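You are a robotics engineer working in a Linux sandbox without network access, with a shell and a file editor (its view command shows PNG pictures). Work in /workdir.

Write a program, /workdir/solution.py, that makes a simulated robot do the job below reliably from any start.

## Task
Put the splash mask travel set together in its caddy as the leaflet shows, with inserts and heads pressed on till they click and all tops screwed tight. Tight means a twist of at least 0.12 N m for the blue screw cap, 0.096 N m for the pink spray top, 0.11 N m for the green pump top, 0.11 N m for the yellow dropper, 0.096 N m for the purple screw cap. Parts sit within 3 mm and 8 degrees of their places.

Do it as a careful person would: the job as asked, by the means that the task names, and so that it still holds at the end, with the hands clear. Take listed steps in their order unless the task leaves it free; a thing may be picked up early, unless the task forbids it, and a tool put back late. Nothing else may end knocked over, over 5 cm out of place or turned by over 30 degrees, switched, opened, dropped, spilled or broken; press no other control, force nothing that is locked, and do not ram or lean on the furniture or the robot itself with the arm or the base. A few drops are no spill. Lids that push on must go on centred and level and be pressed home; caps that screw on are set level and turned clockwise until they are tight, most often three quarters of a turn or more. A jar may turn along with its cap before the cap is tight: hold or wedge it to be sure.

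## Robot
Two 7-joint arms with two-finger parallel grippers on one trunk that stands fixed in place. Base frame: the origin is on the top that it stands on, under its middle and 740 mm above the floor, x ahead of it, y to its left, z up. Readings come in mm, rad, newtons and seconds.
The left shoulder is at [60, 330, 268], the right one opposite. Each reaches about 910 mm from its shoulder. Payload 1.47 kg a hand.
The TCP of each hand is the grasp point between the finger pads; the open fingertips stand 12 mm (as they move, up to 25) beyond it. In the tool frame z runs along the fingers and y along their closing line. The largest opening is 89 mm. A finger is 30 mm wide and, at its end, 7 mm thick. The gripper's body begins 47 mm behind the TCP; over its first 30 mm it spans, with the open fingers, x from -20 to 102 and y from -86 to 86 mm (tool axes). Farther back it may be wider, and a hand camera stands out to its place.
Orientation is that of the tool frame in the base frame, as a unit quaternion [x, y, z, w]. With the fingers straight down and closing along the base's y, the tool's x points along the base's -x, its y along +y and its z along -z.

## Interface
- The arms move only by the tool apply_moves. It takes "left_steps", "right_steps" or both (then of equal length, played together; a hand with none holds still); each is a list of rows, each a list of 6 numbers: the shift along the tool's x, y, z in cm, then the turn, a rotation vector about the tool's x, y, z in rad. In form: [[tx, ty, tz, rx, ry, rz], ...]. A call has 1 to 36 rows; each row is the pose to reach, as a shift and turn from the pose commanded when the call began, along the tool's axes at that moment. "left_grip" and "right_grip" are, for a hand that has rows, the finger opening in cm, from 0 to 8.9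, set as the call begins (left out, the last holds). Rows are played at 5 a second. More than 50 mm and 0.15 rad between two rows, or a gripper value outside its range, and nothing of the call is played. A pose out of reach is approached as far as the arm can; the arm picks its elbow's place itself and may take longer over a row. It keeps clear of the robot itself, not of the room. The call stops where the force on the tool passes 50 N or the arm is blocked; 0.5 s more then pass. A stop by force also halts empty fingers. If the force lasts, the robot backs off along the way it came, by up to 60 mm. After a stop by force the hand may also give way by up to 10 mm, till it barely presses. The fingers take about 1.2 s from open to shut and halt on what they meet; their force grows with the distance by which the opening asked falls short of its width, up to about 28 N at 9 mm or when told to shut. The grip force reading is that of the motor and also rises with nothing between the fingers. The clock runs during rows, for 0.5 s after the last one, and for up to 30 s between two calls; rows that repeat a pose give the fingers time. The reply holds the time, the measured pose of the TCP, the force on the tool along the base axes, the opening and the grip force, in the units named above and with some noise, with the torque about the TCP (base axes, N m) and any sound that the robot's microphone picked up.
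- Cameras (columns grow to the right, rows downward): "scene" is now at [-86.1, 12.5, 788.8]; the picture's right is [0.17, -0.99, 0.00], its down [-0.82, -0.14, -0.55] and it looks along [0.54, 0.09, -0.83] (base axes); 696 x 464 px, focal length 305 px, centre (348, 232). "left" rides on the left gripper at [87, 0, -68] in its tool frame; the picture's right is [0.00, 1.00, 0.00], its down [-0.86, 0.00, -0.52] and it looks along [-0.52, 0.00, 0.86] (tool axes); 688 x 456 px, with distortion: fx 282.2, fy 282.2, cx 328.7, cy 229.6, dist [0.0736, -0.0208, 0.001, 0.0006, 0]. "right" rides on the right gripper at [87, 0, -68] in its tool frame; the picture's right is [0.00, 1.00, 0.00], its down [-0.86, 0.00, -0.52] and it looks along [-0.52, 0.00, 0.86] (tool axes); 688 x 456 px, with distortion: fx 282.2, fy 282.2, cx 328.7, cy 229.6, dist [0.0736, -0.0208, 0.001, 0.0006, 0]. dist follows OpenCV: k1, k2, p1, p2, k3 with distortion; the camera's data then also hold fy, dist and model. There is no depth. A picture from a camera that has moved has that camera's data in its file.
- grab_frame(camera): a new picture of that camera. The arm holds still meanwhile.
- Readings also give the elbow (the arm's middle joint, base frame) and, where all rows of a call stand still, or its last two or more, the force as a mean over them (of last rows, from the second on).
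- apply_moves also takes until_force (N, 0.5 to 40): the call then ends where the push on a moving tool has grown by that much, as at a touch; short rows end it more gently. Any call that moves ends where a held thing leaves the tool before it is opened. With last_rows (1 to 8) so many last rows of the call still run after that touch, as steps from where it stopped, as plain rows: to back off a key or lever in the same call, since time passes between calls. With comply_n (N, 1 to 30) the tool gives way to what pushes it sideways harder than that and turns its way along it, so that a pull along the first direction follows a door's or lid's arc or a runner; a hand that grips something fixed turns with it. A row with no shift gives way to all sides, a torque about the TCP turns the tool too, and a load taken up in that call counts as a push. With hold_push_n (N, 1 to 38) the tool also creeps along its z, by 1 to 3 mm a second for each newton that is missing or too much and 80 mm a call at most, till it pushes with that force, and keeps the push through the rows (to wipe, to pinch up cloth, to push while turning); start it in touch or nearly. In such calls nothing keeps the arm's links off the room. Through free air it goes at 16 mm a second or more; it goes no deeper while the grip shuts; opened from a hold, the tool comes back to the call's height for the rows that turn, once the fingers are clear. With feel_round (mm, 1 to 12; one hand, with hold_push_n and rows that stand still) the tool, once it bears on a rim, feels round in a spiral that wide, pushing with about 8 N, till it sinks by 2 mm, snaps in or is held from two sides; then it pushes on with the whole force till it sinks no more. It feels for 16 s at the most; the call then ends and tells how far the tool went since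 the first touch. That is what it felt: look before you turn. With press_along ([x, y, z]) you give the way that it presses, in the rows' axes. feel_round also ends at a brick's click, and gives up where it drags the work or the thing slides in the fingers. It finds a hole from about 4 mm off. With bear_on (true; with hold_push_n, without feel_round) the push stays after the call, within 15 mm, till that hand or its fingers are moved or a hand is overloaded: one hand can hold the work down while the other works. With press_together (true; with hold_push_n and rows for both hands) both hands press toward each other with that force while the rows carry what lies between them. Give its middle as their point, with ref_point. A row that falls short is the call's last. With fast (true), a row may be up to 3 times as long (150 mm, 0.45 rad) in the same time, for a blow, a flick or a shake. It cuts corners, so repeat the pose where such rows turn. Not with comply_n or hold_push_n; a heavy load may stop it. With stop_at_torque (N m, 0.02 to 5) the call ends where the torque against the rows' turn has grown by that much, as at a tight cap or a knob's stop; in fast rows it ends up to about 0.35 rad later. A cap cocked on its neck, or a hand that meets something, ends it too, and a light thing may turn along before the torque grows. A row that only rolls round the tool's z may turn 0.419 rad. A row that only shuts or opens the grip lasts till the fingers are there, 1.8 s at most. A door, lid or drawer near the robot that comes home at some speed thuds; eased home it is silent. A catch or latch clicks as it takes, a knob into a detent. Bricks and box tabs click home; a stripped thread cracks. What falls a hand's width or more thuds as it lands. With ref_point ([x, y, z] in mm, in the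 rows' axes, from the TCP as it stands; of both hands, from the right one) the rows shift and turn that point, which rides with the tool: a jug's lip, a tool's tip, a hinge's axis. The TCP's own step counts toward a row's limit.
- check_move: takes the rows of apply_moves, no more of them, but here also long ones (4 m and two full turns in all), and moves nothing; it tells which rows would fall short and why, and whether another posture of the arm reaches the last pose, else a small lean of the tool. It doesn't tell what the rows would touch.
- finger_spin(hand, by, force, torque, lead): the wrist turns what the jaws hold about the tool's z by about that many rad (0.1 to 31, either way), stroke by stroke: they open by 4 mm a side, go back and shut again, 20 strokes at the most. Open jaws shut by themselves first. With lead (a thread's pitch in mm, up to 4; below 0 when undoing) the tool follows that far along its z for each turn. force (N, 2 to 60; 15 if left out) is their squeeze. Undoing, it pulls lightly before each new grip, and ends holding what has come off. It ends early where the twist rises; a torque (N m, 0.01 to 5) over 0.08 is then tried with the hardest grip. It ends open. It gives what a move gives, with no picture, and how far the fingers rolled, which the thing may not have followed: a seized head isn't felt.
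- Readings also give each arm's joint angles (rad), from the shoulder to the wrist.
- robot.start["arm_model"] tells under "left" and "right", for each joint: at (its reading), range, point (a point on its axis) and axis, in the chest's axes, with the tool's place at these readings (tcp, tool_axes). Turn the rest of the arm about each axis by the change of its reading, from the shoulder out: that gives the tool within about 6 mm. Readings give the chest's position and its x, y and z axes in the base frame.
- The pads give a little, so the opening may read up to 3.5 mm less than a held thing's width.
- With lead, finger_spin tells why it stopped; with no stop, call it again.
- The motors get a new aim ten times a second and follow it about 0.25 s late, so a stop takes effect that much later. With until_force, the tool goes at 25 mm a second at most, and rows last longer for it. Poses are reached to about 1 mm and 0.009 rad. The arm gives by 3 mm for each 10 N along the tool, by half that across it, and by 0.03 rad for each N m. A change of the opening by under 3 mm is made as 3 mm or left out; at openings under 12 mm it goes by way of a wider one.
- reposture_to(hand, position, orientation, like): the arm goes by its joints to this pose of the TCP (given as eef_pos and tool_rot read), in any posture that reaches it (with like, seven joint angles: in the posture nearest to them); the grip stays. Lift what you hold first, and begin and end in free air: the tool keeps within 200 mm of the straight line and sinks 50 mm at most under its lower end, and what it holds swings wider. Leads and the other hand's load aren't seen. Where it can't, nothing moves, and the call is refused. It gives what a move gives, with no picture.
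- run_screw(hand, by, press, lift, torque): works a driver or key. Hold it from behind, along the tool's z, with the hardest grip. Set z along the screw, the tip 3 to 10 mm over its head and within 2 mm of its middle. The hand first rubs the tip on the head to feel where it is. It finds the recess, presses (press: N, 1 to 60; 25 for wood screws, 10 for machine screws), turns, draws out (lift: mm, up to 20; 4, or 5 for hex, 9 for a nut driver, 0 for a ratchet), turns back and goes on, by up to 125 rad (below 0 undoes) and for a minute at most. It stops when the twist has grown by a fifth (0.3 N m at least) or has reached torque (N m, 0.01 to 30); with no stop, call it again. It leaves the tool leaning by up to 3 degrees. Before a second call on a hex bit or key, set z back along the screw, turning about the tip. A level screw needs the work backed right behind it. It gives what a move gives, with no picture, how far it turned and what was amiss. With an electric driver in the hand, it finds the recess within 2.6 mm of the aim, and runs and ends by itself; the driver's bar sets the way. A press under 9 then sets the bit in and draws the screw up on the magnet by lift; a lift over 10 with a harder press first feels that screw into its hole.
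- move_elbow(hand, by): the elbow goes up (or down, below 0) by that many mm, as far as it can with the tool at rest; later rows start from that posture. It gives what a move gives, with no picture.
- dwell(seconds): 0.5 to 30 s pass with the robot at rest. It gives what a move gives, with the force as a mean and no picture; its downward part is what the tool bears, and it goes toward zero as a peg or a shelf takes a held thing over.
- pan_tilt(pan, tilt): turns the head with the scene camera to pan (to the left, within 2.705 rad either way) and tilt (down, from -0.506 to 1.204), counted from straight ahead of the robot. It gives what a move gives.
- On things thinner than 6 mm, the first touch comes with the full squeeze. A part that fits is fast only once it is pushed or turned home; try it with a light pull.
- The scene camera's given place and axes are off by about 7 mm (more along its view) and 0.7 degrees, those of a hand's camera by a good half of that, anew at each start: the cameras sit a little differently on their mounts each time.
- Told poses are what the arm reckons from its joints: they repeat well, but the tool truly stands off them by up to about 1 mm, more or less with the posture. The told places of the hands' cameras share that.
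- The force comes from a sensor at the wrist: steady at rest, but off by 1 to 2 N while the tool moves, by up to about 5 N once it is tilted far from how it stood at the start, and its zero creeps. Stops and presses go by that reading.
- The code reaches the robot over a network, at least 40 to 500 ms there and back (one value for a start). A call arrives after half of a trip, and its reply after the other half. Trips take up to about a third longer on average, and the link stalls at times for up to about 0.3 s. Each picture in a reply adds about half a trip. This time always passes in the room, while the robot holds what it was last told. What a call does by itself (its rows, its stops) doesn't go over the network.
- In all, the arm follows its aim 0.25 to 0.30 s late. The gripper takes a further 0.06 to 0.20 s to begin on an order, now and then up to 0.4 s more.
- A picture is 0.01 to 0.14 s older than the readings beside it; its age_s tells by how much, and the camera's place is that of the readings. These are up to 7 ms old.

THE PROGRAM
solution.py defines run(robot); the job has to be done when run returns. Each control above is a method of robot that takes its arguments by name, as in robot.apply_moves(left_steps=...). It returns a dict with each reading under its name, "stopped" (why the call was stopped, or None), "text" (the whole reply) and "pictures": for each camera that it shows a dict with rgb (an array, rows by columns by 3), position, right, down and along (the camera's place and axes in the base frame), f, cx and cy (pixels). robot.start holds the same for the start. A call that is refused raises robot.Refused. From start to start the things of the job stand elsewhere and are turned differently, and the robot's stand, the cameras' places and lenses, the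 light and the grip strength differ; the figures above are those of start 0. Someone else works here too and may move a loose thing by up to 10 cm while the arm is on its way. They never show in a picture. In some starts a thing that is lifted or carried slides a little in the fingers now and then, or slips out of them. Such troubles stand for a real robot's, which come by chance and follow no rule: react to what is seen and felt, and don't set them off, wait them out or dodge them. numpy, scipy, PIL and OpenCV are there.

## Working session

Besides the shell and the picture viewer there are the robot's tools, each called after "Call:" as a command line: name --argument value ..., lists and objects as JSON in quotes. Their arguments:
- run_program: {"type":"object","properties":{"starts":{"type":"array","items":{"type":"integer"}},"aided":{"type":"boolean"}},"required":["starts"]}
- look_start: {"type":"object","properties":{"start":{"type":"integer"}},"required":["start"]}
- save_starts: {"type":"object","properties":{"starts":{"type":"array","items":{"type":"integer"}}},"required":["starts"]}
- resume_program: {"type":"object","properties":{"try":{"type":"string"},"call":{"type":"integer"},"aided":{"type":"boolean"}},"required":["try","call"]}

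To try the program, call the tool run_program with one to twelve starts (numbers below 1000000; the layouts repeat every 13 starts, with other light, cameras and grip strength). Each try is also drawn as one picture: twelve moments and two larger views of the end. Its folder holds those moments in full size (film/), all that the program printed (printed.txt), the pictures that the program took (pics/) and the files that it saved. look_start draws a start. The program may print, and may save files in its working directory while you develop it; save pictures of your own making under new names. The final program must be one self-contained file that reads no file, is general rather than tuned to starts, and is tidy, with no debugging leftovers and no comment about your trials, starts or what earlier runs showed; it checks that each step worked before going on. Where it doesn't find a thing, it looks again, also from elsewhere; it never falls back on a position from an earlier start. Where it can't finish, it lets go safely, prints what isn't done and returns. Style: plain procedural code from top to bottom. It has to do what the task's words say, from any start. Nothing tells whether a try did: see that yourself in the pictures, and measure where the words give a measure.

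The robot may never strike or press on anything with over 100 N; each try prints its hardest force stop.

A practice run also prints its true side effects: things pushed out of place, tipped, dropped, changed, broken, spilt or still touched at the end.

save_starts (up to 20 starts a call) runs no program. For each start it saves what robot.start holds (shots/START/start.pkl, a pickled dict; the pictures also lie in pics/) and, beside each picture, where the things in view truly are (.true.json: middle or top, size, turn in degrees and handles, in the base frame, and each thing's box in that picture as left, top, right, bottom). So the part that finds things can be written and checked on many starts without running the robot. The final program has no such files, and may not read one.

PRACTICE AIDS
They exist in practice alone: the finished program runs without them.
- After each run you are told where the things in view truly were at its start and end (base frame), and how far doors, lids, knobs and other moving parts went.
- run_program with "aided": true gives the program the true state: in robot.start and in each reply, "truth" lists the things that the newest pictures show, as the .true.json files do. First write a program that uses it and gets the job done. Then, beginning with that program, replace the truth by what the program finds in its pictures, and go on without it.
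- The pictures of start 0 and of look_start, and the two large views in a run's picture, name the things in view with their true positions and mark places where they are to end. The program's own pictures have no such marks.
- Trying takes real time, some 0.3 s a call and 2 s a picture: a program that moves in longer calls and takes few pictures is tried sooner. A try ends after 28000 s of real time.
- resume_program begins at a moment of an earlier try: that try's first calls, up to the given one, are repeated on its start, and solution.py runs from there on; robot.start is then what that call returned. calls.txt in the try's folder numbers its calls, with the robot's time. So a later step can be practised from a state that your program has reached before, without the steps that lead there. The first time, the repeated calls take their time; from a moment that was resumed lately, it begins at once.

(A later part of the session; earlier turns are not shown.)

View /tmp/v108.png

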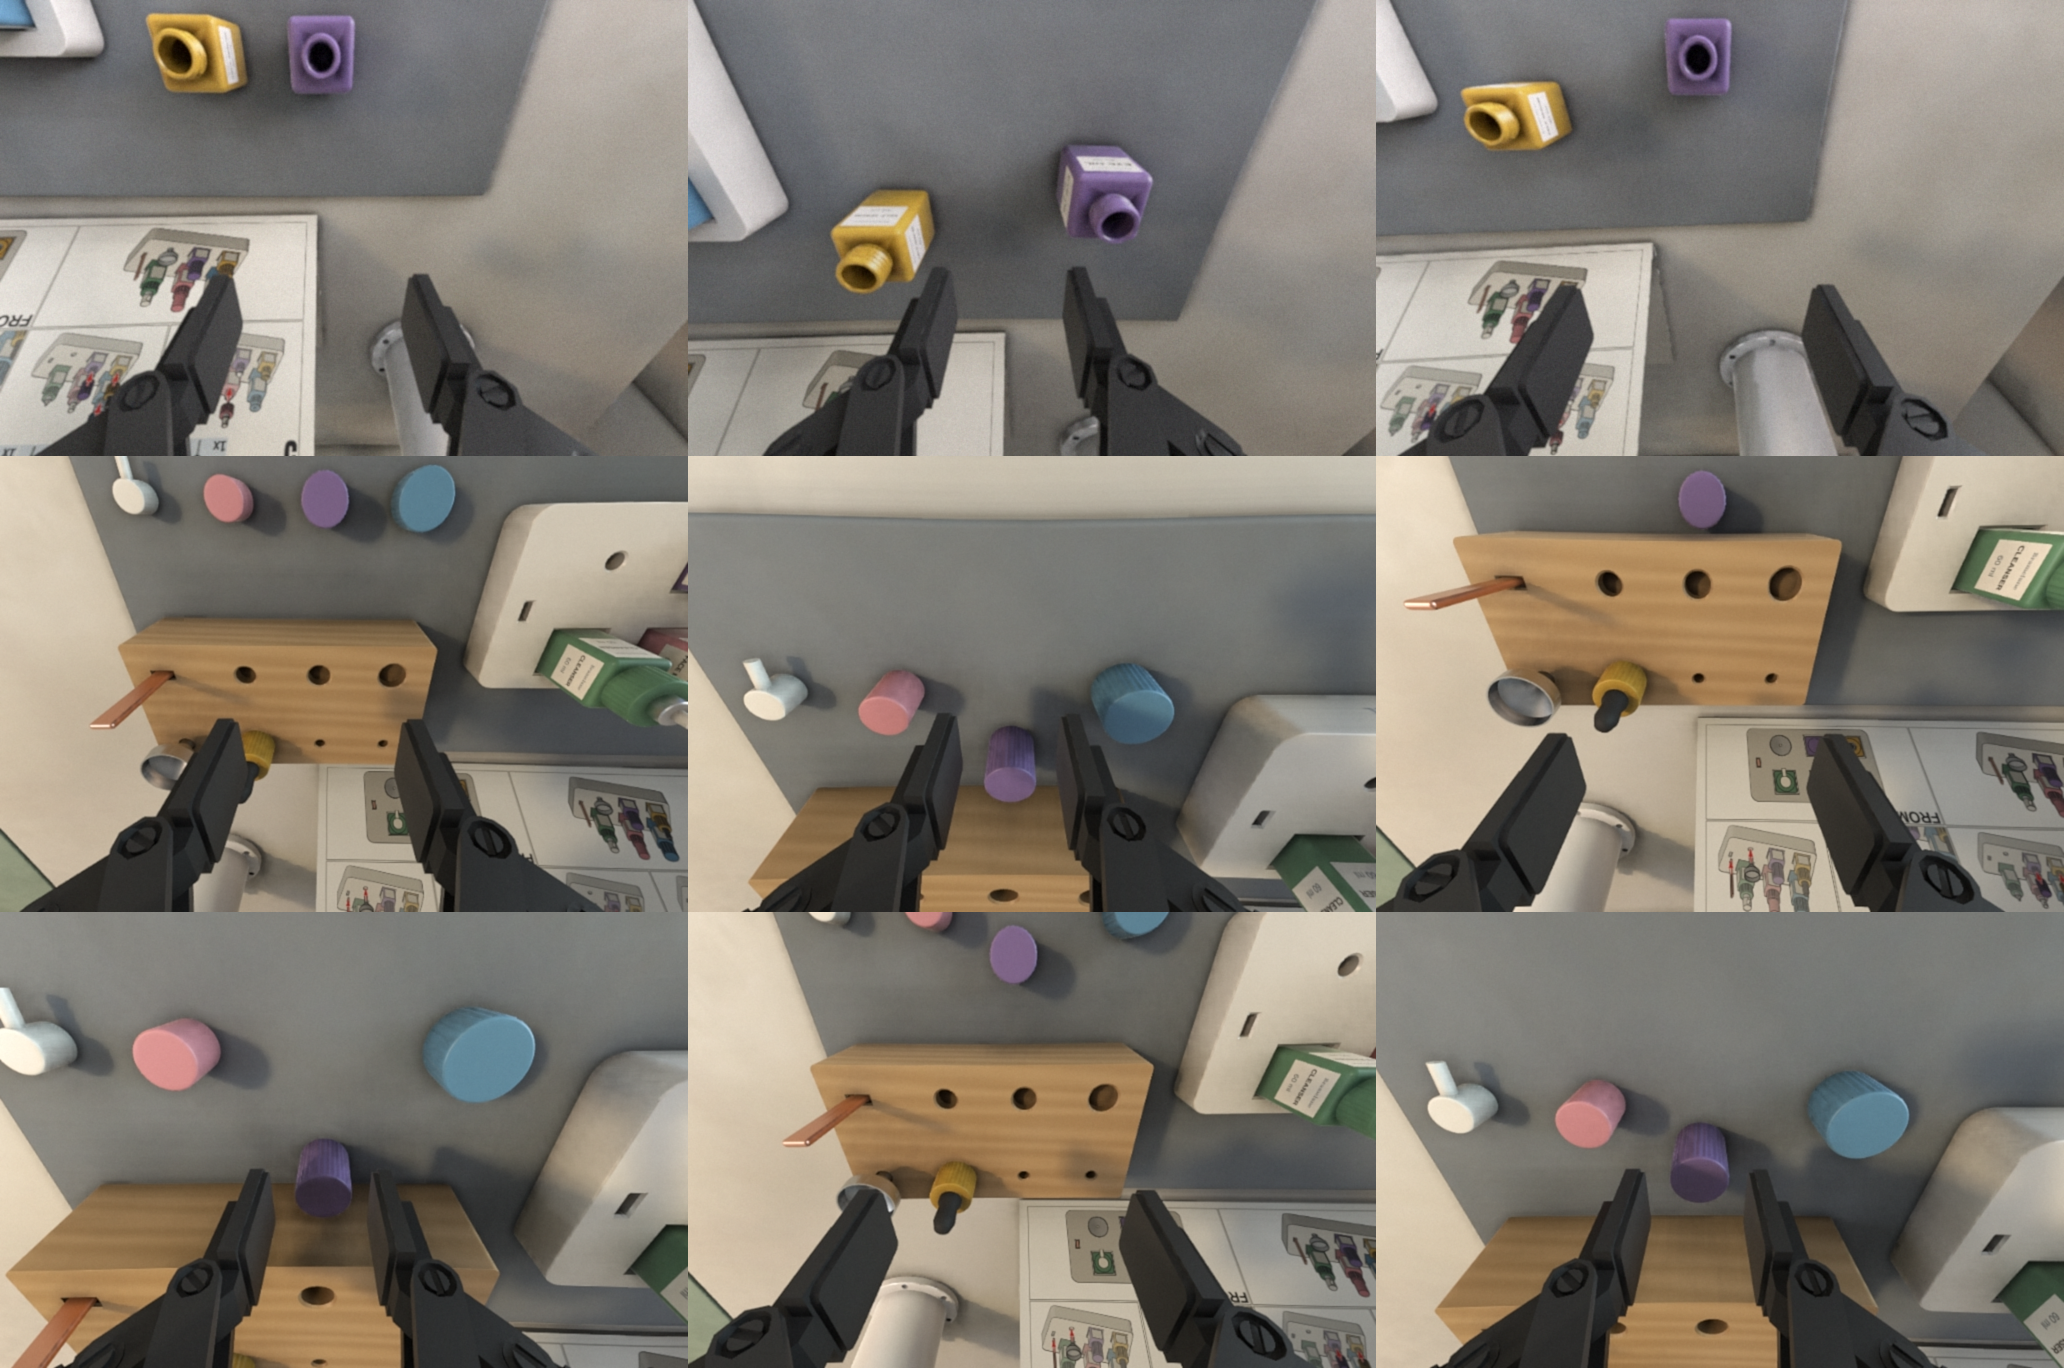

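```bash
cd /workdir; cmp solution.py runs/028_start103/solution.py && echo same
```

```text
same
```

Call:
run_program --starts '[200,201,202,203,204,205,206,207,208,209,210,211]'

```text
start 200: the program ran to its end; ended at 663 s after 435 calls; force stops 0; side effects: none; picture: runs/029_start200/film.png
truly, at the start (base frame, mm): blue travel bottle middle [503.0, -150.0, 54.0], turned 90.0 degrees; pink travel bottle middle [383.0, -280.0, 51.0], turned 90.0 degrees; green travel bottle middle [503.0, -220.0, 51.0], turned 90.0 degrees; yellow travel bottle middle [383.0, -140.0, 41.0], turned 90.0 degrees; purple travel bottle middle [383.0, -210.0, 41.0], turned 90.0 degrees; small funnel middle [341.0, 382.0, 69.0], turned 90.0 degrees; cream spatula middle [407.0, 382.0, 84.0], turned 90.0 degrees; blue flow reducer middle [405.0, 222.0, 64.0], turned 90.0 degrees; yellow dropper wiper middle [405.0, 274.0, 64.0], turned 90.0 degrees; purple ball insert middle [405.0, 326.0, 67.0], turned 90.0 degrees; blue screw cap middle [508.0, 210.0, 22.0], turned 90.0 degrees; pink spray top middle [341.0, 222.0, 60.0], turned 90.0 degrees; green pump top middle [341.0, 274.0, 58.0], turned 90.0 degrees; yellow dropper middle [341.0, 326.0, 73.0], turned 90.0 degrees; purple screw cap middle [508.0, 270.0, 25.0], turned 90.0 degrees; pink spray hood middle [508.0, 330.0, 21.0], turned 90.0 degrees
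truly, at the end (base frame, mm): blue travel bottle middle [412.0, -35.0, 62.0], turned 88.0 degrees; pink travel bottle middle [412.0, 27.0, 59.0], turned 88.0 degrees; green travel bottle middle [412.0, 89.0, 59.0], turned 88.0 degrees; yellow travel bottle middle [474.0, -35.0, 49.0], turned 88.0 degrees; purple travel bottle middle [474.0, 27.0, 49.0], turned 88.0 degrees; small funnel middle [473.0, 89.0, 45.0], turned 90.0 degrees; cream spatula middle [442.0, 130.0, 60.0], turned 180.0 degrees; blue screw cap middle [412.0, -35.0, 108.0], turned 16.0 degrees; pink spray top middle [412.0, 27.0, 84.0], turned 29.0 degrees; green pump top middle [412.0, 89.0, 82.0], turned 93.0 degrees; yellow dropper middle [474.0, -35.0, 78.0], turned 81.0 degrees; purple screw cap middle [474.0, 27.0, 85.0], turned 28.0 degrees; pink spray hood middle [412.0, 27.0, 120.0], turned 90.0 degrees; white pump head middle [419.0, 89.0, 123.0], turned 91.0 degrees; travel set board middle [433.0, 40.0, 32.0], turned 90.0 degrees; travel caddy middle [443.0, 40.0, 24.0], turned 90.0 degrees
The travel set is put together.

start 201: the program ran to its end; ended at 1940 s after 1198 calls; force stops 0; side effects: none; picture: runs/029_start201/film.png
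truly, at the start (base frame, mm): blue travel bottle middle [503.0, -150.0, 54.0], turned 90.0 degrees; pink travel bottle middle [383.0, -280.0, 51.0], turned 90.0 degrees; green travel bottle middle [503.0, -220.0, 51.0], turned 90.0 degrees; yellow travel bottle middle [383.0, -140.0, 41.0], turned 90.0 degrees; purple travel bottle middle [383.0, -210.0, 41.0], turned 90.0 degrees; small funnel middle [341.0, 382.0, 69.0], turned 90.0 degrees; cream spatula middle [407.0, 382.0, 84.0], turned 90.0 degrees; blue flow reducer middle [405.0, 222.0, 64.0], turned 90.0 degrees; yellow dropper wiper middle [405.0, 274.0, 64.0], turned 90.0 degrees; purple ball insert middle [405.0, 326.0, 67.0], turned 90.0 degrees; blue screw cap middle [508.0, 210.0, 22.0], turned 90.0 degrees; pink spray top middle [341.0, 222.0, 60.0], turned 90.0 degrees; green pump top middle [341.0, 274.0, 58.0], turned 90.0 degrees; yellow dropper middle [341.0, 326.0, 73.0], turned 90.0 degrees; purple screw cap middle [508.0, 270.0, 25.0], turned 90.0 degrees; pink spray hood middle [508.0, 330.0, 21.0], turned 90.0 degrees
truly, at the end (base frame, mm): blue travel bottle middle [412.0, -35.0, 62.0], turned 88.0 degrees; pink travel bottle middle [412.0, 27.0, 59.0], turned 89.0 degrees; green travel bottle middle [412.0, 89.0, 59.0], turned 90.0 degrees; yellow travel bottle middle [474.0, -35.0, 49.0], turned 88.0 degrees; purple travel bottle middle [474.0, 27.0, 49.0], turned 88.0 degrees; small funnel middle [474.0, 89.0, 45.0], turned 90.0 degrees; cream spatula middle [451.0, 128.0, 46.0], turned -169.0 degrees; blue screw cap middle [412.0, -35.0, 108.0], turned 19.0 degrees; pink spray top middle [412.0, 27.0, 84.0], turned 36.0 degrees; green pump top middle [412.0, 89.0, 82.0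], turned 87.0 degrees; yellow dropper middle [474.0, -35.0, 78.0], turned 110.0 degrees; purple screw cap middle [474.0, 27.0, 85.0], turned 30.0 degrees; pink spray hood middle [412.0, 27.0, 120.0], turned 90.0 degrees; white pump head middle [419.0, 89.0, 123.0], turned 90.0 degrees; travel set board middle [433.0, 40.0, 32.0], turned 90.0 degrees; travel caddy middle [443.0, 40.0, 24.0], turned 90.0 degrees
The travel set is put together.

start 202: the program ran to its end; ended at 705 s after 456 calls; force stops 0; side effects: none; picture: runs/029_start202/film.png
truly, at the start (base frame, mm): blue travel bottle middle [503.0, -250.0, 54.0], turned 90.0 degrees; pink travel bottle middle [383.0, -380.0, 51.0], turned 90.0 degrees; green travel bottle middle [503.0, -320.0, 51.0], turned 90.0 degrees; yellow travel bottle middle [383.0, -240.0, 41.0], turned 90.0 degrees; purple travel bottle middle [383.0, -310.0, 41.0], turned 90.0 degrees; small funnel middle [341.0, 282.0, 69.0], turned 90.0 degrees; cream spatula middle [407.0, 282.0, 84.0], turned 90.0 degrees; blue flow reducer middle [405.0, 122.0, 64.0], turned 90.0 degrees; yellow dropper wiper middle [405.0, 174.0, 64.0], turned 90.0 degrees; purple ball insert middle [405.0, 226.0, 67.0], turned 90.0 degrees; blue screw cap middle [508.0, 110.0, 22.0], turned 90.0 degrees; pink spray top middle [341.0, 122.0, 60.0], turned 90.0 degrees; green pump top middle [341.0, 174.0, 58.0], turned 90.0 degrees; yellow dropper middle [341.0, 226.0, 73.0], turned 90.0 degrees; purple screw cap middle [508.0, 170.0, 25.0], turned 90.0 degrees; pink spray hood middle [508.0, 230.0, 21.0], turned 90.0 degrees
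truly, at the end (base frame, mm): blue travel bottle middle [412.0, -135.0, 62.0], turned 88.0 degrees; pink travel bottle middle [412.0, -73.0, 59.0], turned 89.0 degrees; green travel bottle middle [412.0, -11.0, 59.0], turned 88.0 degrees; yellow travel bottle middle [474.0, -135.0, 49.0], turned 88.0 degrees; purple travel bottle middle [474.0, -73.0, 49.0], turned 88.0 degrees; small funnel middle [474.0, -11.0, 45.0], turned 90.0 degrees; cream spatula middle [442.0, 30.0, 60.0], turned 180.0 degrees; blue screw cap middle [412.0, -135.0, 108.0], turned 12.0 degrees; pink spray top middle [412.0, -73.0, 84.0], turned 17.0 degrees; green pump top middle [412.0, -11.0, 82.0], turned 82.0 degrees; yellow dropper middle [474.0, -135.0, 78.0], turned 107.0 degrees; purple screw cap middle [474.0, -73.0, 85.0], turned 23.0 degrees; pink spray hood middle [412.0, -73.0, 120.0], turned 90.0 degrees; white pump head middle [419.0, -11.0, 123.0], turned 91.0 degrees; travel caddy middle [443.0, -60.0, 24.0], turned 90.0 degrees; travel set board middle [433.0, -60.0, 32.0], turned 90.0 degrees
The travel set is put together.

start 203: the program ran to its end; ended at 908 s after 474 calls; force stops 0; side effects: none; picture: runs/029_start203/film.png
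truly, at the start (base frame, mm): blue travel bottle middle [503.0, -150.0, 54.0], turned 90.0 degrees; pink travel bottle middle [383.0, -280.0, 51.0], turned 90.0 degrees; green travel bottle middle [503.0, -220.0, 51.0], turned 90.0 degrees; yellow travel bottle middle [383.0, -140.0, 41.0], turned 90.0 degrees; purple travel bottle middle [383.0, -210.0, 41.0], turned 90.0 degrees; small funnel middle [341.0, 382.0, 69.0], turned 90.0 degrees; cream spatula middle [407.0, 382.0, 84.0], turned 90.0 degrees; blue flow reducer middle [405.0, 222.0, 64.0], turned 90.0 degrees; yellow dropper wiper middle [405.0, 274.0, 64.0], turned 90.0 degrees; purple ball insert middle [405.0, 326.0, 67.0], turned 90.0 degrees; blue screw cap middle [508.0, 210.0, 22.0], turned 90.0 degrees; pink spray top middle [341.0, 222.0, 60.0], turned 90.0 degrees; green pump top middle [341.0, 274.0, 58.0], turned 90.0 degrees; yellow dropper middle [341.0, 326.0, 73.0], turned 90.0 degrees; purple screw cap middle [508.0, 270.0, 25.0], turned 90.0 degrees; pink spray hood middle [508.0, 330.0, 21.0], turned 90.0 degrees
truly, at the end (base frame, mm): blue travel bottle middle [411.0, -35.0, 62.0], turned 88.0 degrees; pink travel bottle middle [412.0, 26.0, 59.0], turned 89.0 degrees; green travel bottle middle [412.0, 89.0, 59.0], turned 89.0 degrees; yellow travel bottle middle [473.0, -35.0, 49.0], turned 178.0 degrees; purple travel bottle middle [474.0, 27.0, 49.0], turned 88.0 degrees; small funnel middle [474.0, 89.0, 45.0], turned 90.0 degrees; cream spatula middle [442.0, 130.0, 60.0], turned 180.0 degrees; blue screw cap middle [411.0, -35.0, 108.0], turned 17.0 degrees; pink spray top middle [412.0, 26.0, 84.0], turned 25.0 degrees; green pump top middle [412.0, 89.0, 82.0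], turned 93.0 degrees; yellow dropper middle [473.0, -35.0, 78.0], turned 82.0 degrees; purple screw cap middle [474.0, 27.0, 85.0], turned 28.0 degrees; pink spray hood middle [412.0, 26.0, 120.0], turned 90.0 degrees; white pump head middle [418.0, 89.0, 123.0], turned 90.0 degrees; travel set board middle [433.0, 40.0, 32.0], turned 90.0 degrees; travel caddy middle [443.0, 40.0, 24.0], turned 90.0 degrees
The travel set is put together.

start 204: the program ran to its end; ended at 838 s after 427 calls; force stops 0; side effects: none; picture: runs/029_start204/film.png
truly, at the start (base frame, mm): blue travel bottle middle [503.0, -250.0, 54.0], turned 90.0 degrees; pink travel bottle middle [383.0, -380.0, 51.0], turned 90.0 degrees; green travel bottle middle [503.0, -320.0, 51.0], turned 90.0 degrees; yellow travel bottle middle [383.0, -240.0, 41.0], turned 90.0 degrees; purple travel bottle middle [383.0, -310.0, 41.0], turned 90.0 degrees; small funnel middle [341.0, 282.0, 69.0], turned 90.0 degrees; cream spatula middle [407.0, 282.0, 84.0], turned 90.0 degrees; blue flow reducer middle [405.0, 122.0, 64.0], turned 90.0 degrees; yellow dropper wiper middle [405.0, 174.0, 64.0], turned 90.0 degrees; purple ball insert middle [405.0, 226.0, 67.0], turned 90.0 degrees; blue screw cap middle [508.0, 110.0, 22.0], turned 90.0 degrees; pink spray top middle [341.0, 122.0, 60.0], turned 90.0 degrees; green pump top middle [341.0, 174.0, 58.0], turned 90.0 degrees; yellow dropper middle [341.0, 226.0, 73.0], turned 90.0 degrees; purple screw cap middle [508.0, 170.0, 25.0], turned 90.0 degrees; pink spray hood middle [508.0, 230.0, 21.0], turned 90.0 degrees
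truly, at the end (base frame, mm): blue travel bottle middle [411.0, -135.0, 62.0], turned 88.0 degrees; pink travel bottle middle [411.0, -73.0, 59.0], turned 88.0 degrees; green travel bottle middle [412.0, -11.0, 59.0], turned 88.0 degrees; yellow travel bottle middle [473.0, -135.0, 49.0], turned 88.0 degrees; purple travel bottle middle [474.0, -74.0, 49.0], turned 88.0 degrees; small funnel middle [474.0, -12.0, 45.0], turned 89.0 degrees; cream spatula middle [442.0, 30.0, 60.0], turned 180.0 degrees; blue screw cap middle [411.0, -135.0, 108.0], turned 14.0 degrees; pink spray top middle [411.0, -73.0, 84.0], turned 15.0 degrees; green pump top middle [412.0, -11.0, 82.0], turned 84.0 degrees; yellow dropper middle [473.0, -135.0, 78.0], turned 78.0 degrees; purple screw cap middle [474.0, -74.0, 85.0], turned 27.0 degrees; pink spray hood middle [411.0, -73.0, 120.0], turned 90.0 degrees; white pump head middle [418.0, -11.0, 123.0], turned 90.0 degrees; travel caddy middle [443.0, -60.0, 24.0], turned 90.0 degrees; travel set board middle [433.0, -60.0, 32.0], turned 90.0 degrees
The travel set is put together.

start 205: the program ran to its end; ended at 751 s after 430 calls; force stops 0; side effects: none; picture: runs/029_start205/film.png
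truly, at the start (base frame, mm): blue travel bottle middle [503.0, -150.0, 54.0], turned 90.0 degrees; pink travel bottle middle [383.0, -280.0, 51.0], turned 90.0 degrees; green travel bottle middle [503.0, -220.0, 51.0], turned 90.0 degrees; yellow travel bottle middle [383.0, -140.0, 41.0], turned 90.0 degrees; purple travel bottle middle [383.0, -210.0, 41.0], turned 90.0 degrees; small funnel middle [341.0, 382.0, 69.0], turned 90.0 degrees; cream spatula middle [407.0, 382.0, 84.0], turned 90.0 degrees; blue flow reducer middle [405.0, 222.0, 64.0], turned 90.0 degrees; yellow dropper wiper middle [405.0, 274.0, 64.0], turned 90.0 degrees; purple ball insert middle [405.0, 326.0, 67.0], turned 90.0 degrees; blue screw cap middle [508.0, 210.0, 22.0], turned 90.0 degrees; pink spray top middle [341.0, 222.0, 60.0], turned 90.0 degrees; green pump top middle [341.0, 274.0, 58.0], turned 90.0 degrees; yellow dropper middle [341.0, 326.0, 73.0], turned 90.0 degrees; purple screw cap middle [508.0, 270.0, 25.0], turned 90.0 degrees; pink spray hood middle [508.0, 330.0, 21.0], turned 90.0 degrees
truly, at the end (base frame, mm): blue travel bottle middle [411.0, -35.0, 62.0], turned 88.0 degrees; pink travel bottle middle [411.0, 27.0, 59.0], turned 88.0 degrees; green travel bottle middle [410.0, 89.0, 59.0], turned 89.0 degrees; yellow travel bottle middle [473.0, -35.0, 49.0], turned 88.0 degrees; purple travel bottle middle [473.0, 27.0, 49.0], turned 88.0 degrees; small funnel middle [472.0, 89.0, 45.0], turned 90.0 degrees; cream spatula middle [442.0, 129.0, 60.0], turned 0.0 degrees; blue screw cap middle [411.0, -35.0, 108.0], turned 16.0 degrees; pink spray top middle [411.0, 27.0, 84.0], turned 24.0 degrees; green pump top middle [410.0, 89.0, 82.0],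 turned -28.0 degrees; yellow dropper middle [473.0, -35.0, 78.0], turned 82.0 degrees; purple screw cap middle [473.0, 27.0, 85.0], turned 27.0 degrees; pink spray hood middle [411.0, 27.0, 120.0], turned 90.0 degrees; white pump head middle [417.0, 89.0, 123.0], turned 89.0 degrees; travel set board middle [432.0, 40.0, 32.0], turned 90.0 degrees; travel caddy middle [442.0, 40.0, 24.0], turned 90.0 degrees
The travel set is put together.

start 206: the program ran to its end; ended at 810 s after 433 calls; force stops 0; side effects: none; picture: runs/029_start206/film.png
truly, at the start (base frame, mm): blue travel bottle middle [503.0, -150.0, 54.0], turned 90.0 degrees; pink travel bottle middle [383.0, -280.0, 51.0], turned 90.0 degrees; green travel bottle middle [503.0, -220.0, 51.0], turned 90.0 degrees; yellow travel bottle middle [383.0, -140.0, 41.0], turned 90.0 degrees; purple travel bottle middle [383.0, -210.0, 41.0], turned 90.0 degrees; small funnel middle [341.0, 382.0, 69.0], turned 90.0 degrees; cream spatula middle [407.0, 382.0, 84.0], turned 90.0 degrees; blue flow reducer middle [405.0, 222.0, 64.0], turned 90.0 degrees; yellow dropper wiper middle [405.0, 274.0, 64.0], turned 90.0 degrees; purple ball insert middle [405.0, 326.0, 67.0], turned 90.0 degrees; blue screw cap middle [508.0, 210.0, 22.0], turned 90.0 degrees; pink spray top middle [341.0, 222.0, 60.0], turned 90.0 degrees; green pump top middle [341.0, 274.0, 58.0], turned 90.0 degrees; yellow dropper middle [341.0, 326.0, 73.0], turned 90.0 degrees; purple screw cap middle [508.0, 270.0, 25.0], turned 90.0 degrees; pink spray hood middle [508.0, 330.0, 21.0], turned 90.0 degrees
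truly, at the end (base frame, mm): blue travel bottle middle [412.0, -35.0, 62.0], turned 88.0 degrees; pink travel bottle middle [412.0, 27.0, 59.0], turned 88.0 degrees; green travel bottle middle [412.0, 89.0, 59.0], turned 89.0 degrees; yellow travel bottle middle [474.0, -35.0, 49.0], turned 88.0 degrees; purple travel bottle middle [474.0, 27.0, 49.0], turned 88.0 degrees; small funnel middle [475.0, 89.0, 45.0], turned 90.0 degrees; cream spatula middle [443.0, 132.0, 60.0], turned 180.0 degrees; blue screw cap middle [412.0, -35.0, 108.0], turned 18.0 degrees; pink spray top middle [412.0, 27.0, 84.0], turned 26.0 degrees; green pump top middle [412.0, 89.0, 82.0], turned 91.0 degrees; yellow dropper middle [474.0, -35.0, 78.0], turned 84.0 degrees; purple screw cap middle [474.0, 27.0, 85.0], turned 30.0 degrees; pink spray hood middle [412.0, 27.0, 120.0], turned 90.0 degrees; white pump head middle [419.0, 89.0, 123.0], turned 90.0 degrees; travel set board middle [433.0, 40.0, 32.0], turned 90.0 degrees; travel caddy middle [443.0, 40.0, 24.0], turned 90.0 degrees
The travel set is put together.

start 207: the program ran to its end; ended at 1375 s after 705 calls; force stops 0; side effects: none; picture: runs/029_start207/film.png
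truly, at the start (base frame, mm): blue travel bottle middle [503.0, -150.0, 54.0], turned 90.0 degrees; pink travel bottle middle [383.0, -280.0, 51.0], turned 90.0 degrees; green travel bottle middle [503.0, -220.0, 51.0], turned 90.0 degrees; yellow travel bottle middle [383.0, -140.0, 41.0], turned 90.0 degrees; purple travel bottle middle [383.0, -210.0, 41.0], turned 90.0 degrees; small funnel middle [341.0, 382.0, 69.0], turned 90.0 degrees; cream spatula middle [407.0, 382.0, 84.0], turned 90.0 degrees; blue flow reducer middle [405.0, 222.0, 64.0], turned 90.0 degrees; yellow dropper wiper middle [405.0, 274.0, 64.0], turned 90.0 degrees; purple ball insert middle [405.0, 326.0, 67.0], turned 90.0 degrees; blue screw cap middle [508.0, 210.0, 22.0], turned 90.0 degrees; pink spray top middle [341.0, 222.0, 60.0], turned 90.0 degrees; green pump top middle [341.0, 274.0, 58.0], turned 90.0 degrees; yellow dropper middle [341.0, 326.0, 73.0], turned 90.0 degrees; purple screw cap middle [508.0, 270.0, 25.0], turned 90.0 degrees; pink spray hood middle [508.0, 330.0, 21.0], turned 90.0 degrees
truly, at the end (base frame, mm): blue travel bottle middle [412.0, -35.0, 62.0], turned 88.0 degrees; pink travel bottle middle [412.0, 27.0, 59.0], turned 89.0 degrees; green travel bottle middle [412.0, 89.0, 59.0], turned 89.0 degrees; yellow travel bottle middle [474.0, -35.0, 49.0], turned 88.0 degrees; purple travel bottle middle [474.0, 27.0, 49.0], turned 88.0 degrees; small funnel middle [474.0, 89.0, 45.0], turned 90.0 degrees; cream spatula middle [443.0, 130.0, 60.0], turned -180.0 degrees; blue screw cap middle [412.0, -35.0, 108.0], turned 16.0 degrees; pink spray top middle [412.0, 27.0, 84.0], turned 27.0 degrees; green pump top middle [412.0, 89.0, 82.0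], turned 56.0 degrees; yellow dropper middle [474.0, -35.0, 78.0], turned 80.0 degrees; purple screw cap middle [474.0, 27.0, 85.0], turned 30.0 degrees; pink spray hood middle [412.0, 27.0, 120.0], turned 90.0 degrees; white pump head middle [418.0, 89.0, 123.0], turned 90.0 degrees; travel set board middle [433.0, 40.0, 32.0], turned 90.0 degrees; travel caddy middle [443.0, 40.0, 24.0], turned 90.0 degrees
The travel set is put together.

start 208: the program ran to its end; ended at 715 s after 442 calls; force stops 0; side effects: none; picture: runs/029_start208/film.png
truly, at the start (base frame, mm): blue travel bottle middle [503.0, -150.0, 54.0], turned 90.0 degrees; pink travel bottle middle [383.0, -280.0, 51.0], turned 90.0 degrees; green travel bottle middle [503.0, -220.0, 51.0], turned 90.0 degrees; yellow travel bottle middle [383.0, -140.0, 41.0], turned 90.0 degrees; purple travel bottle middle [383.0, -210.0, 41.0], turned 90.0 degrees; small funnel middle [341.0, 382.0, 69.0], turned 90.0 degrees; cream spatula middle [407.0, 382.0, 84.0], turned 90.0 degrees; blue flow reducer middle [405.0, 222.0, 64.0], turned 90.0 degrees; yellow dropper wiper middle [405.0, 274.0, 64.0], turned 90.0 degrees; purple ball insert middle [405.0, 326.0, 67.0], turned 90.0 degrees; blue screw cap middle [508.0, 210.0, 22.0], turned 90.0 degrees; pink spray top middle [341.0, 222.0, 60.0], turned 90.0 degrees; green pump top middle [341.0, 274.0, 58.0], turned 90.0 degrees; yellow dropper middle [341.0, 326.0, 73.0], turned 90.0 degrees; purple screw cap middle [508.0, 270.0, 25.0], turned 90.0 degrees; pink spray hood middle [508.0, 330.0, 21.0], turned 90.0 degrees
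truly, at the end (base frame, mm): blue travel bottle middle [411.0, -35.0, 62.0], turned 88.0 degrees; pink travel bottle middle [412.0, 27.0, 59.0], turned 88.0 degrees; green travel bottle middle [412.0, 89.0, 59.0], turned 88.0 degrees; yellow travel bottle middle [473.0, -35.0, 49.0], turned 88.0 degrees; purple travel bottle middle [474.0, 27.0, 49.0], turned 88.0 degrees; small funnel middle [474.0, 89.0, 45.0], turned 90.0 degrees; cream spatula middle [442.0, 130.0, 60.0], turned 180.0 degrees; blue screw cap middle [411.0, -35.0, 108.0], turned 16.0 degrees; pink spray top middle [412.0, 27.0, 84.0], turned 27.0 degrees; green pump top middle [412.0, 89.0, 82.0], turned 90.0 degrees; yellow dropper middle [473.0, -35.0, 78.0], turned 77.0 degrees; purple screw cap middle [474.0, 27.0, 85.0], turned 33.0 degrees; pink spray hood middle [412.0, 27.0, 120.0], turned 90.0 degrees; white pump head middle [418.0, 89.0, 123.0], turned 90.0 degrees; travel set board middle [433.0, 40.0, 32.0], turned 90.0 degrees; travel caddy middle [443.0, 40.0, 24.0], turned 90.0 degrees
The travel set is put together.

start 209: the program ran to its end; ended at 665 s after 436 calls; force stops 0; side effects: none; picture: runs/029_start209/film.png
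truly, at the start (base frame, mm): blue travel bottle middle [503.0, -250.0, 54.0], turned 90.0 degrees; pink travel bottle middle [383.0, -380.0, 51.0], turned 90.0 degrees; green travel bottle middle [503.0, -320.0, 51.0], turned 90.0 degrees; yellow travel bottle middle [383.0, -240.0, 41.0], turned 90.0 degrees; purple travel bottle middle [383.0, -310.0, 41.0], turned 90.0 degrees; small funnel middle [341.0, 282.0, 69.0], turned 90.0 degrees; cream spatula middle [407.0, 282.0, 84.0], turned 90.0 degrees; blue flow reducer middle [405.0, 122.0, 64.0], turned 90.0 degrees; yellow dropper wiper middle [405.0, 174.0, 64.0], turned 90.0 degrees; purple ball insert middle [405.0, 226.0, 67.0], turned 90.0 degrees; blue screw cap middle [508.0, 110.0, 22.0], turned 90.0 degrees; pink spray top middle [341.0, 122.0, 60.0], turned 90.0 degrees; green pump top middle [341.0, 174.0, 58.0], turned 90.0 degrees; yellow dropper middle [341.0, 226.0, 73.0], turned 90.0 degrees; purple screw cap middle [508.0, 170.0, 25.0], turned 90.0 degrees; pink spray hood middle [508.0, 230.0, 21.0], turned 90.0 degrees
truly, at the end (base frame, mm): blue travel bottle middle [411.0, -135.0, 62.0], turned 87.0 degrees; pink travel bottle middle [412.0, -73.0, 59.0], turned 88.0 degrees; green travel bottle middle [411.0, -11.0, 59.0], turned 88.0 degrees; yellow travel bottle middle [473.0, -135.0, 49.0], turned 88.0 degrees; purple travel bottle middle [474.0, -73.0, 49.0], turned 88.0 degrees; small funnel middle [474.0, -11.0, 45.0], turned 90.0 degrees; cream spatula middle [442.0, 31.0, 60.0], turned 180.0 degrees; blue screw cap middle [411.0, -135.0, 108.0], turned 8.0 degrees; pink spray top middle [412.0, -73.0, 84.0], turned 18.0 degrees; green pump top middle [411.0, -11.0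, 82.0], turned 81.0 degrees; yellow dropper middle [473.0, -135.0, 78.0], turned 75.0 degrees; purple screw cap middle [474.0, -73.0, 85.0], turned 20.0 degrees; pink spray hood middle [412.0, -73.0, 120.0], turned 90.0 degrees; white pump head middle [418.0, -11.0, 123.0], turned 90.0 degrees; travel caddy middle [443.0, -60.0, 24.0], turned 90.0 degrees; travel set board middle [433.0, -60.0, 32.0], turned 90.0 degrees
The travel set is put together.

start 210: the program ran to its end; ended at 677 s after 427 calls; force stops 0; side effects: none; picture: runs/029_start210/film.png
truly, at the start (base frame, mm): blue travel bottle middle [503.0, -150.0, 54.0], turned 90.0 degrees; pink travel bottle middle [383.0, -280.0, 51.0], turned 90.0 degrees; green travel bottle middle [503.0, -220.0, 51.0], turned 90.0 degrees; yellow travel bottle middle [383.0, -140.0, 41.0], turned 90.0 degrees; purple travel bottle middle [383.0, -210.0, 41.0], turned 90.0 degrees; small funnel middle [341.0, 382.0, 69.0], turned 90.0 degrees; cream spatula middle [407.0, 382.0, 84.0], turned 90.0 degrees; blue flow reducer middle [405.0, 222.0, 64.0], turned 90.0 degrees; yellow dropper wiper middle [405.0, 274.0, 64.0], turned 90.0 degrees; purple ball insert middle [405.0, 326.0, 67.0], turned 90.0 degrees; blue screw cap middle [508.0, 210.0, 22.0], turned 90.0 degrees; pink spray top middle [341.0, 222.0, 60.0], turned 90.0 degrees; green pump top middle [341.0, 274.0, 58.0], turned 90.0 degrees; yellow dropper middle [341.0, 326.0, 73.0], turned 90.0 degrees; purple screw cap middle [508.0, 270.0, 25.0], turned 90.0 degrees; pink spray hood middle [508.0, 330.0, 21.0], turned 90.0 degrees
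truly, at the end (base frame, mm): blue travel bottle middle [412.0, -35.0, 62.0], turned 88.0 degrees; pink travel bottle middle [412.0, 27.0, 59.0], turned 88.0 degrees; green travel bottle middle [412.0, 89.0, 59.0], turned 89.0 degrees; yellow travel bottle middle [474.0, -35.0, 49.0], turned 88.0 degrees; purple travel bottle middle [474.0, 27.0, 49.0], turned 88.0 degrees; small funnel middle [474.0, 89.0, 45.0], turned 90.0 degrees; cream spatula middle [443.0, 131.0, 60.0], turned 0.0 degrees; blue screw cap middle [412.0, -35.0, 108.0], turned 16.0 degrees; pink spray top middle [412.0, 27.0, 84.0], turned 22.0 degrees; green pump top middle [412.0, 89.0, 82.0], turned -28.0 degrees; yellow dropper middle [474.0, -35.0, 78.0], turned 82.0 degrees; purple screw cap middle [474.0, 27.0, 85.0], turned 30.0 degrees; pink spray hood middle [412.0, 27.0, 120.0], turned 90.0 degrees; white pump head middle [419.0, 89.0, 123.0], turned 90.0 degrees; travel set board middle [433.0, 40.0, 32.0], turned 90.0 degrees; travel caddy middle [443.0, 40.0, 24.0], turned 90.0 degrees
The travel set is put together.

start 211: the program ran to its end; ended at 748 s after 455 calls; force stops 0; side effects: none; picture: runs/029_start211/film.png
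truly, at the start (base frame, mm): blue travel bottle middle [503.0, -150.0, 54.0], turned 90.0 degrees; pink travel bottle middle [383.0, -280.0, 51.0], turned 90.0 degrees; green travel bottle middle [503.0, -220.0, 51.0], turned 90.0 degrees; yellow travel bottle middle [383.0, -140.0, 41.0], turned 90.0 degrees; purple travel bottle middle [383.0, -210.0, 41.0], turned 90.0 degrees; small funnel middle [341.0, 382.0, 69.0], turned 90.0 degrees; cream spatula middle [407.0, 382.0, 84.0], turned 90.0 degrees; blue flow reducer middle [405.0, 222.0, 64.0], turned 90.0 degrees; yellow dropper wiper middle [405.0, 274.0, 64.0], turned 90.0 degrees; purple ball insert middle [405.0, 326.0, 67.0], turned 90.0 degrees; blue screw cap middle [508.0, 210.0, 22.0], turned 90.0 degrees; pink spray top middle [341.0, 222.0, 60.0], turned 90.0 degrees; green pump top middle [341.0, 274.0, 58.0], turned 90.0 degrees; yellow dropper middle [341.0, 326.0, 73.0], turned 90.0 degrees; purple screw cap middle [508.0, 270.0, 25.0], turned 90.0 degrees; pink spray hood middle [508.0, 330.0, 21.0], turned 90.0 degrees
truly, at the end (base frame, mm): blue travel bottle middle [412.0, -35.0, 62.0], turned 88.0 degrees; pink travel bottle middle [412.0, 27.0, 59.0], turned 89.0 degrees; green travel bottle middle [412.0, 89.0, 59.0], turned 89.0 degrees; yellow travel bottle middle [474.0, -35.0, 49.0], turned 88.0 degrees; purple travel bottle middle [474.0, 27.0, 49.0], turned 88.0 degrees; small funnel middle [474.0, 89.0, 45.0], turned 90.0 degrees; cream spatula middle [442.0, 131.0, 60.0], turned 0.0 degrees; blue screw cap middle [412.0, -35.0, 108.0], turned 20.0 degrees; pink spray top middle [412.0, 27.0, 84.0], turned 26.0 degrees; green pump top middle [412.0, 89.0, 82.0],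 turned -29.0 degrees; yellow dropper middle [474.0, -35.0, 78.0], turned 80.0 degrees; purple screw cap middle [474.0, 27.0, 85.0], turned 28.0 degrees; pink spray hood middle [412.0, 27.0, 120.0], turned 90.0 degrees; white pump head middle [418.0, 89.0, 123.0], turned 90.0 degrees; travel set board middle [433.0, 40.0, 32.0], turned 90.0 degrees; travel caddy middle [443.0, 40.0, 24.0], turned 90.0 degrees
The travel set is put together.
```

View /workdir/runs/029_start201/film.png

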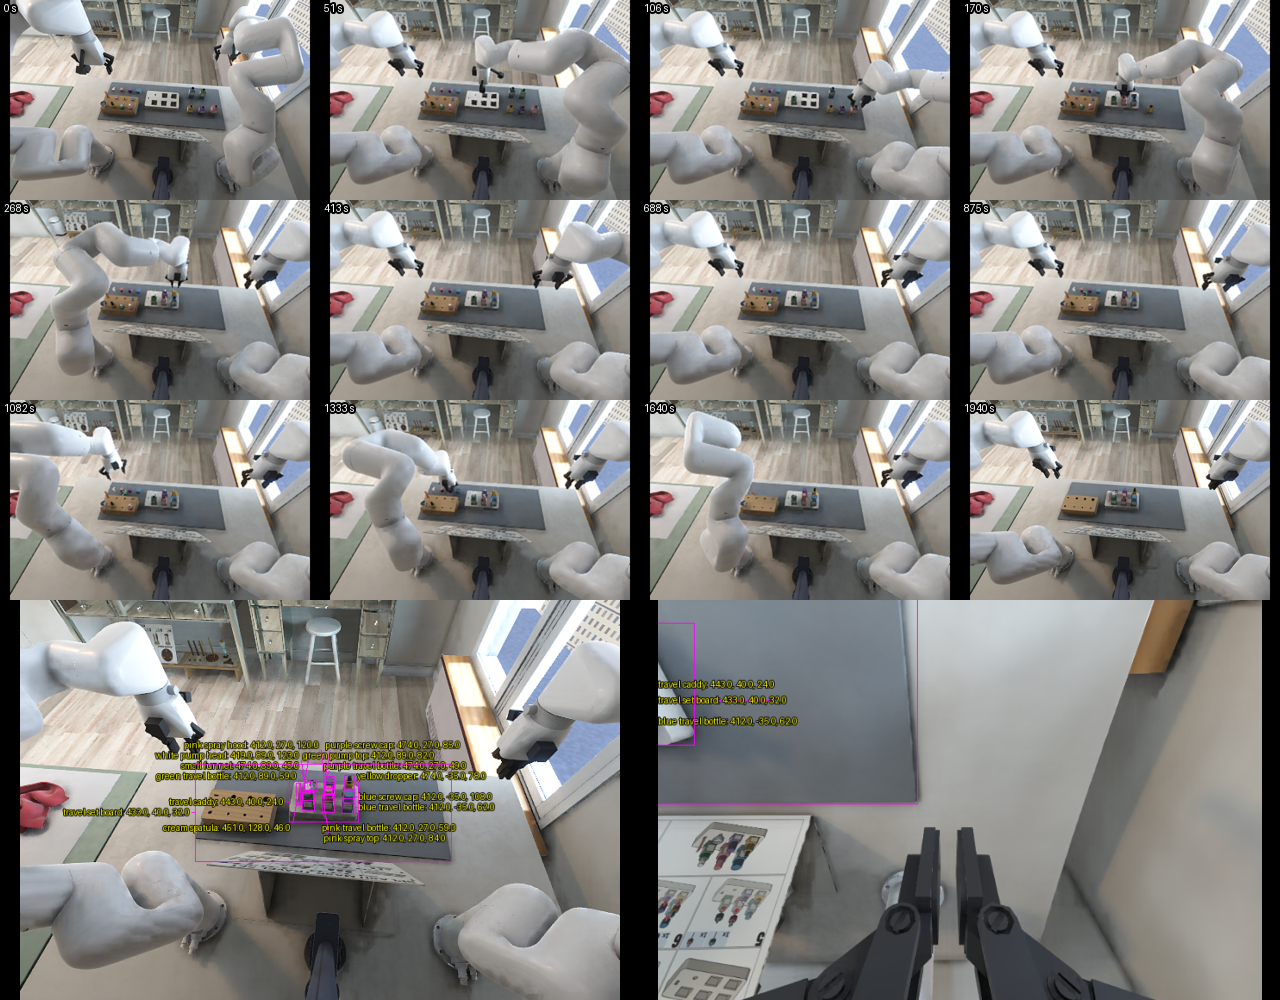

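```bash
cd /workdir; cat > dev/calls.py <<'E'
import sys
L=[l.split() for l in open(sys.argv[1]+'/calls.txt')]
s=''.join({'apply_moves':'a','reposture_to':'R','grab_frame':'g','finger_spin':'S','dwell':'d','check_move':'c','move_elbow':'e'}.get(l[3],'?') for l in L if len(l)>3)
print('\n'.join(f'{i+1:4d} '+s[i:i+100] for i in range(0,len(s),100)))
import os
p=sorted((f for f in os.listdir(sys.argv[1]+'/pics') if f.endswith('.png')),key=lambda f:int(f.split('_')[0]))[3:]
g=[i+1 for i,c in enumerate(s) if c=='g']
print(len(p),len(g))
print(' '.join(f"{c}:{f[:-4].replace('_left','L').replace('_right','R')}" for c,f in zip(g,p) if c>int(sys.argv[2])))
E
python3 dev/calls.py runs/029_start201 100
```

```text
   1 aRaaRRgRgRgRRgRgRgRRgRgRgRgaRRgRgRgRgaRRgRaagaaaaaaaaaaagRagRaagaaaaaaaaaaagRagRaagaaaaaaaaaaagRagRa
 101 agaaaaaaaaaaagRagRaagaaaaaaaaaaaagaRRgRaagaaaaaRaaaaaaaaRagRaagaaaaaaaaaaaaaaaaaaaaRagRaagaaaaaaaaaa
 201 aaRagRaagaaaaaRaaaaaaaaaaaaaaaaaaaaaaaaaaaaaaaaaaaaaaaaaaaaaaaaaaaaaaaaaaaaaRaaaaaRaaRgRgRgRRgRgRgRR
 301 gRgRgRRgRgRgRRgRgRgRgRgRgRgRgRgRgRgRgRgRgRgRgaRaaRgRgRgRRgRgRgRRgRgRgRRgRgRgRRgRgRgRRgRgRgRRgRgRgRgR
 401 gRgRgRgRgRaagaaaaaaaaaaaRaaRgRgRgRRgRgRgRRgRgRgRRgRgRgRRgRgRgRgRgRaagaaaaaaaaaaaRaaRgRgRgRRgRgRgRRgR
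 501 gRgRRgRgRgRRgRgRgRgRgRaagaaaaaaaaaaaRaaRgRgRgRRgRgRgRRgRgRgRRgRgRgRRgRgRgRgRgRaagaaaaaaaaaaaRaaRgRgR
 601 gRRgRgRgRRgRgRgRRgRgRgRRgRgRgRgRgRaagaaaaaRaaRgRgRgRRgRgRgRRgRgRgRRgRgRgRRgRgRgRgRgRaagaaaaaRaaRgRgR
 701 gRRgRgRgRRgRgRgRRgRgRgRRgRgRgRgRgRaagaaaaaRRgaaagaaaaaRRaRaaaaaaaaaaaaaaaaaaRRagRaagaaaaaRaaaaaaaaaa
 801 aaaaaaaaaaaRagRaagaaaaaRaaaaaaaaaaaaaaaaaaaaRagRaagaaaaaRaaaaaaaaaaaaaaaaaaaaRagRaagaaaaaRaaaaaaaaaa
 901 aaaaaaaaRagRaagaaaaaaaaaaaaRagRaagaaaaaaaaaaaaRagRaagaaaaaRaaRgRgRgRRgRgRgRRgRgRgRRgRgRgRRgRgRgRgRgR
1001 aagaaaaaRaaRgRgRgRRgRgRgRRgRgRgRRgRgRgRRgRgRgRgRgRaagaaaaaaRaaaaaRaaRgRgRgRRgRgRgRRgRgRgRRgRgRgRRgRg
1101 RgRgRgRaagaaaaaaRRgaaagaaaaaRRaaaaaaaaaaaaaaaaaaaaaaaaaaaaaaaaaaaaaaaaaaagaRRagRaagaaaaaaaaaaaagaR
277 277
102:124R 114:138R 117:141R 121:146R 134:160R 138:165L 142:169L 159:188L 163:193L 186:218L 190:222L 205:238L 209:243L 287:326L 289:328L 291:330L 294:333R 296:336R 298:338R 301:341L 303:343L 305:345L 308:348R 310:350R 312:352R 315:356L 317:358L 319:360L 321:362L 323:365L 325:367L 327:369L 329:371L 331:373L 333:376L 335:378L 337:380L 339:382L 341:385L 343:387L 345:389L 351:395L 353:398L 355:400L 358:403R 360:405R 362:407R 365:410L 367:412L 369:414L 372:417R 374:419R 376:421R 379:424L 381:427L 383:429L 386:432R 388:434R 390:436R 393:439L 395:441L 397:443L 399:445L 401:448L 403:450L 405:452L 407:454L 409:456L 413:461L 429:477L 431:479L 433:481L 436:484R 438:486R 440:488R 443:492L 445:494L 447:496L 450:499R 452:501R 454:503R 457:506L 459:508L 461:510L 463:512L 465:515L 469:519L 485:535L 487:537L 489:539L 492:543R 494:545R 496:547R 499:550L 501:552L 503:554L 506:557R 508:559R 510:561R 513:564L 515:566L 517:568L 519:570L 521:573L 525:577L 541:593L 543:595L 545:597L 548:600R 550:602R 552:605R 555:608L 557:610L 559:612L 562:615R 564:617R 566:619R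 569:622L 571:624L 573:626L 575:628L 577:631L 581:635L 597:651L 599:653L 601:655L 604:658R 606:660R 608:662R 611:666L 613:668L 615:670L 618:673R 620:675R 622:677R 625:680L 627:682L 629:684L 631:686L 633:688L 637:693L 647:703L 649:705L 651:707L 654:710R 656:712R 658:714R 661:717L 663:719L 665:721L 668:724R 670:726R 672:728R 675:731L 677:733L 679:735L 681:738L 683:740L 687:744L 697:754L 699:756L 701:758L 704:761R 706:763R 708:765R 711:768L 713:770L 715:772L 718:776R 720:778R 722:780R 725:783L 727:785L 729:787L 731:789L 733:791L 737:795L 745:804R 749:808R 780:839L 784:844L 814:874L 818:878L 847:908L 851:912L 880:942L 884:946L 911:974L 915:978L 930:993L 934:997L 949:1012L 953:1016L 963:1027L 965:1029L 967:1031L 970:1034R 972:1036R 974:1038R 977:1041L 979:1043L 981:1045L 984:1048R 986:1050R 988:1052R 991:1055L 993:1057L 995:1059L 997:1061L 999:1063L 1003:1067L 1013:1078L 1015:1080L 1017:1082L 1020:1085R 1022:1087R 1024:1089R 1027:1092L 1029:1094L 1031:1096L 1034:1099R 1036:1101R 1038:1103R 1041:1106L 1043:1108L 1045:1110L 1047:1112L 1049:1114L 1053:1118L 1070:1136L 1072:1138L 1074:1140L 1077:1143R 1079:1145R 1081:1147R 1084:1150L 1086:1152L 1088:1154L 1091:1157R 1093:1159R 1095:1161R 1098:1164L 1100:1166L 1102:1168L 1104:1170L 1106:1172L 1110:1177L 1119:1186R 1123:1190R 1174:1241R 1179:1246L 1183:1251L 1196:1264L
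```

```bash
cd /workdir; cat > dev/mont.py <<'E'
import sys
from PIL import Image, ImageDraw
run=sys.argv[1]; n=sys.argv[2:]
W,H=688,456
c=3
im=Image.new('RGB',(W*c,H*((len(n)+c-1)//c)))
for i,k in enumerate(n):
    f=k.replace('L','_left').replace('R','_right')
    p=Image.open(f'{run}/pics/{f}.png').convert('RGB'); ImageDraw.Draw(p).text((4,4),k,fill=(255,0,0))
    im.paste(p,((i%c)*W,(i//c)*H))
im.save('/tmp/m.png')
E
python3 dev/mont.py runs/029_start201 1012L 1016L 1063L 1067L 1114L 1118L 1172L 1177L 1186R 1190R 1241R 1264L
```

```text
(no output)
```

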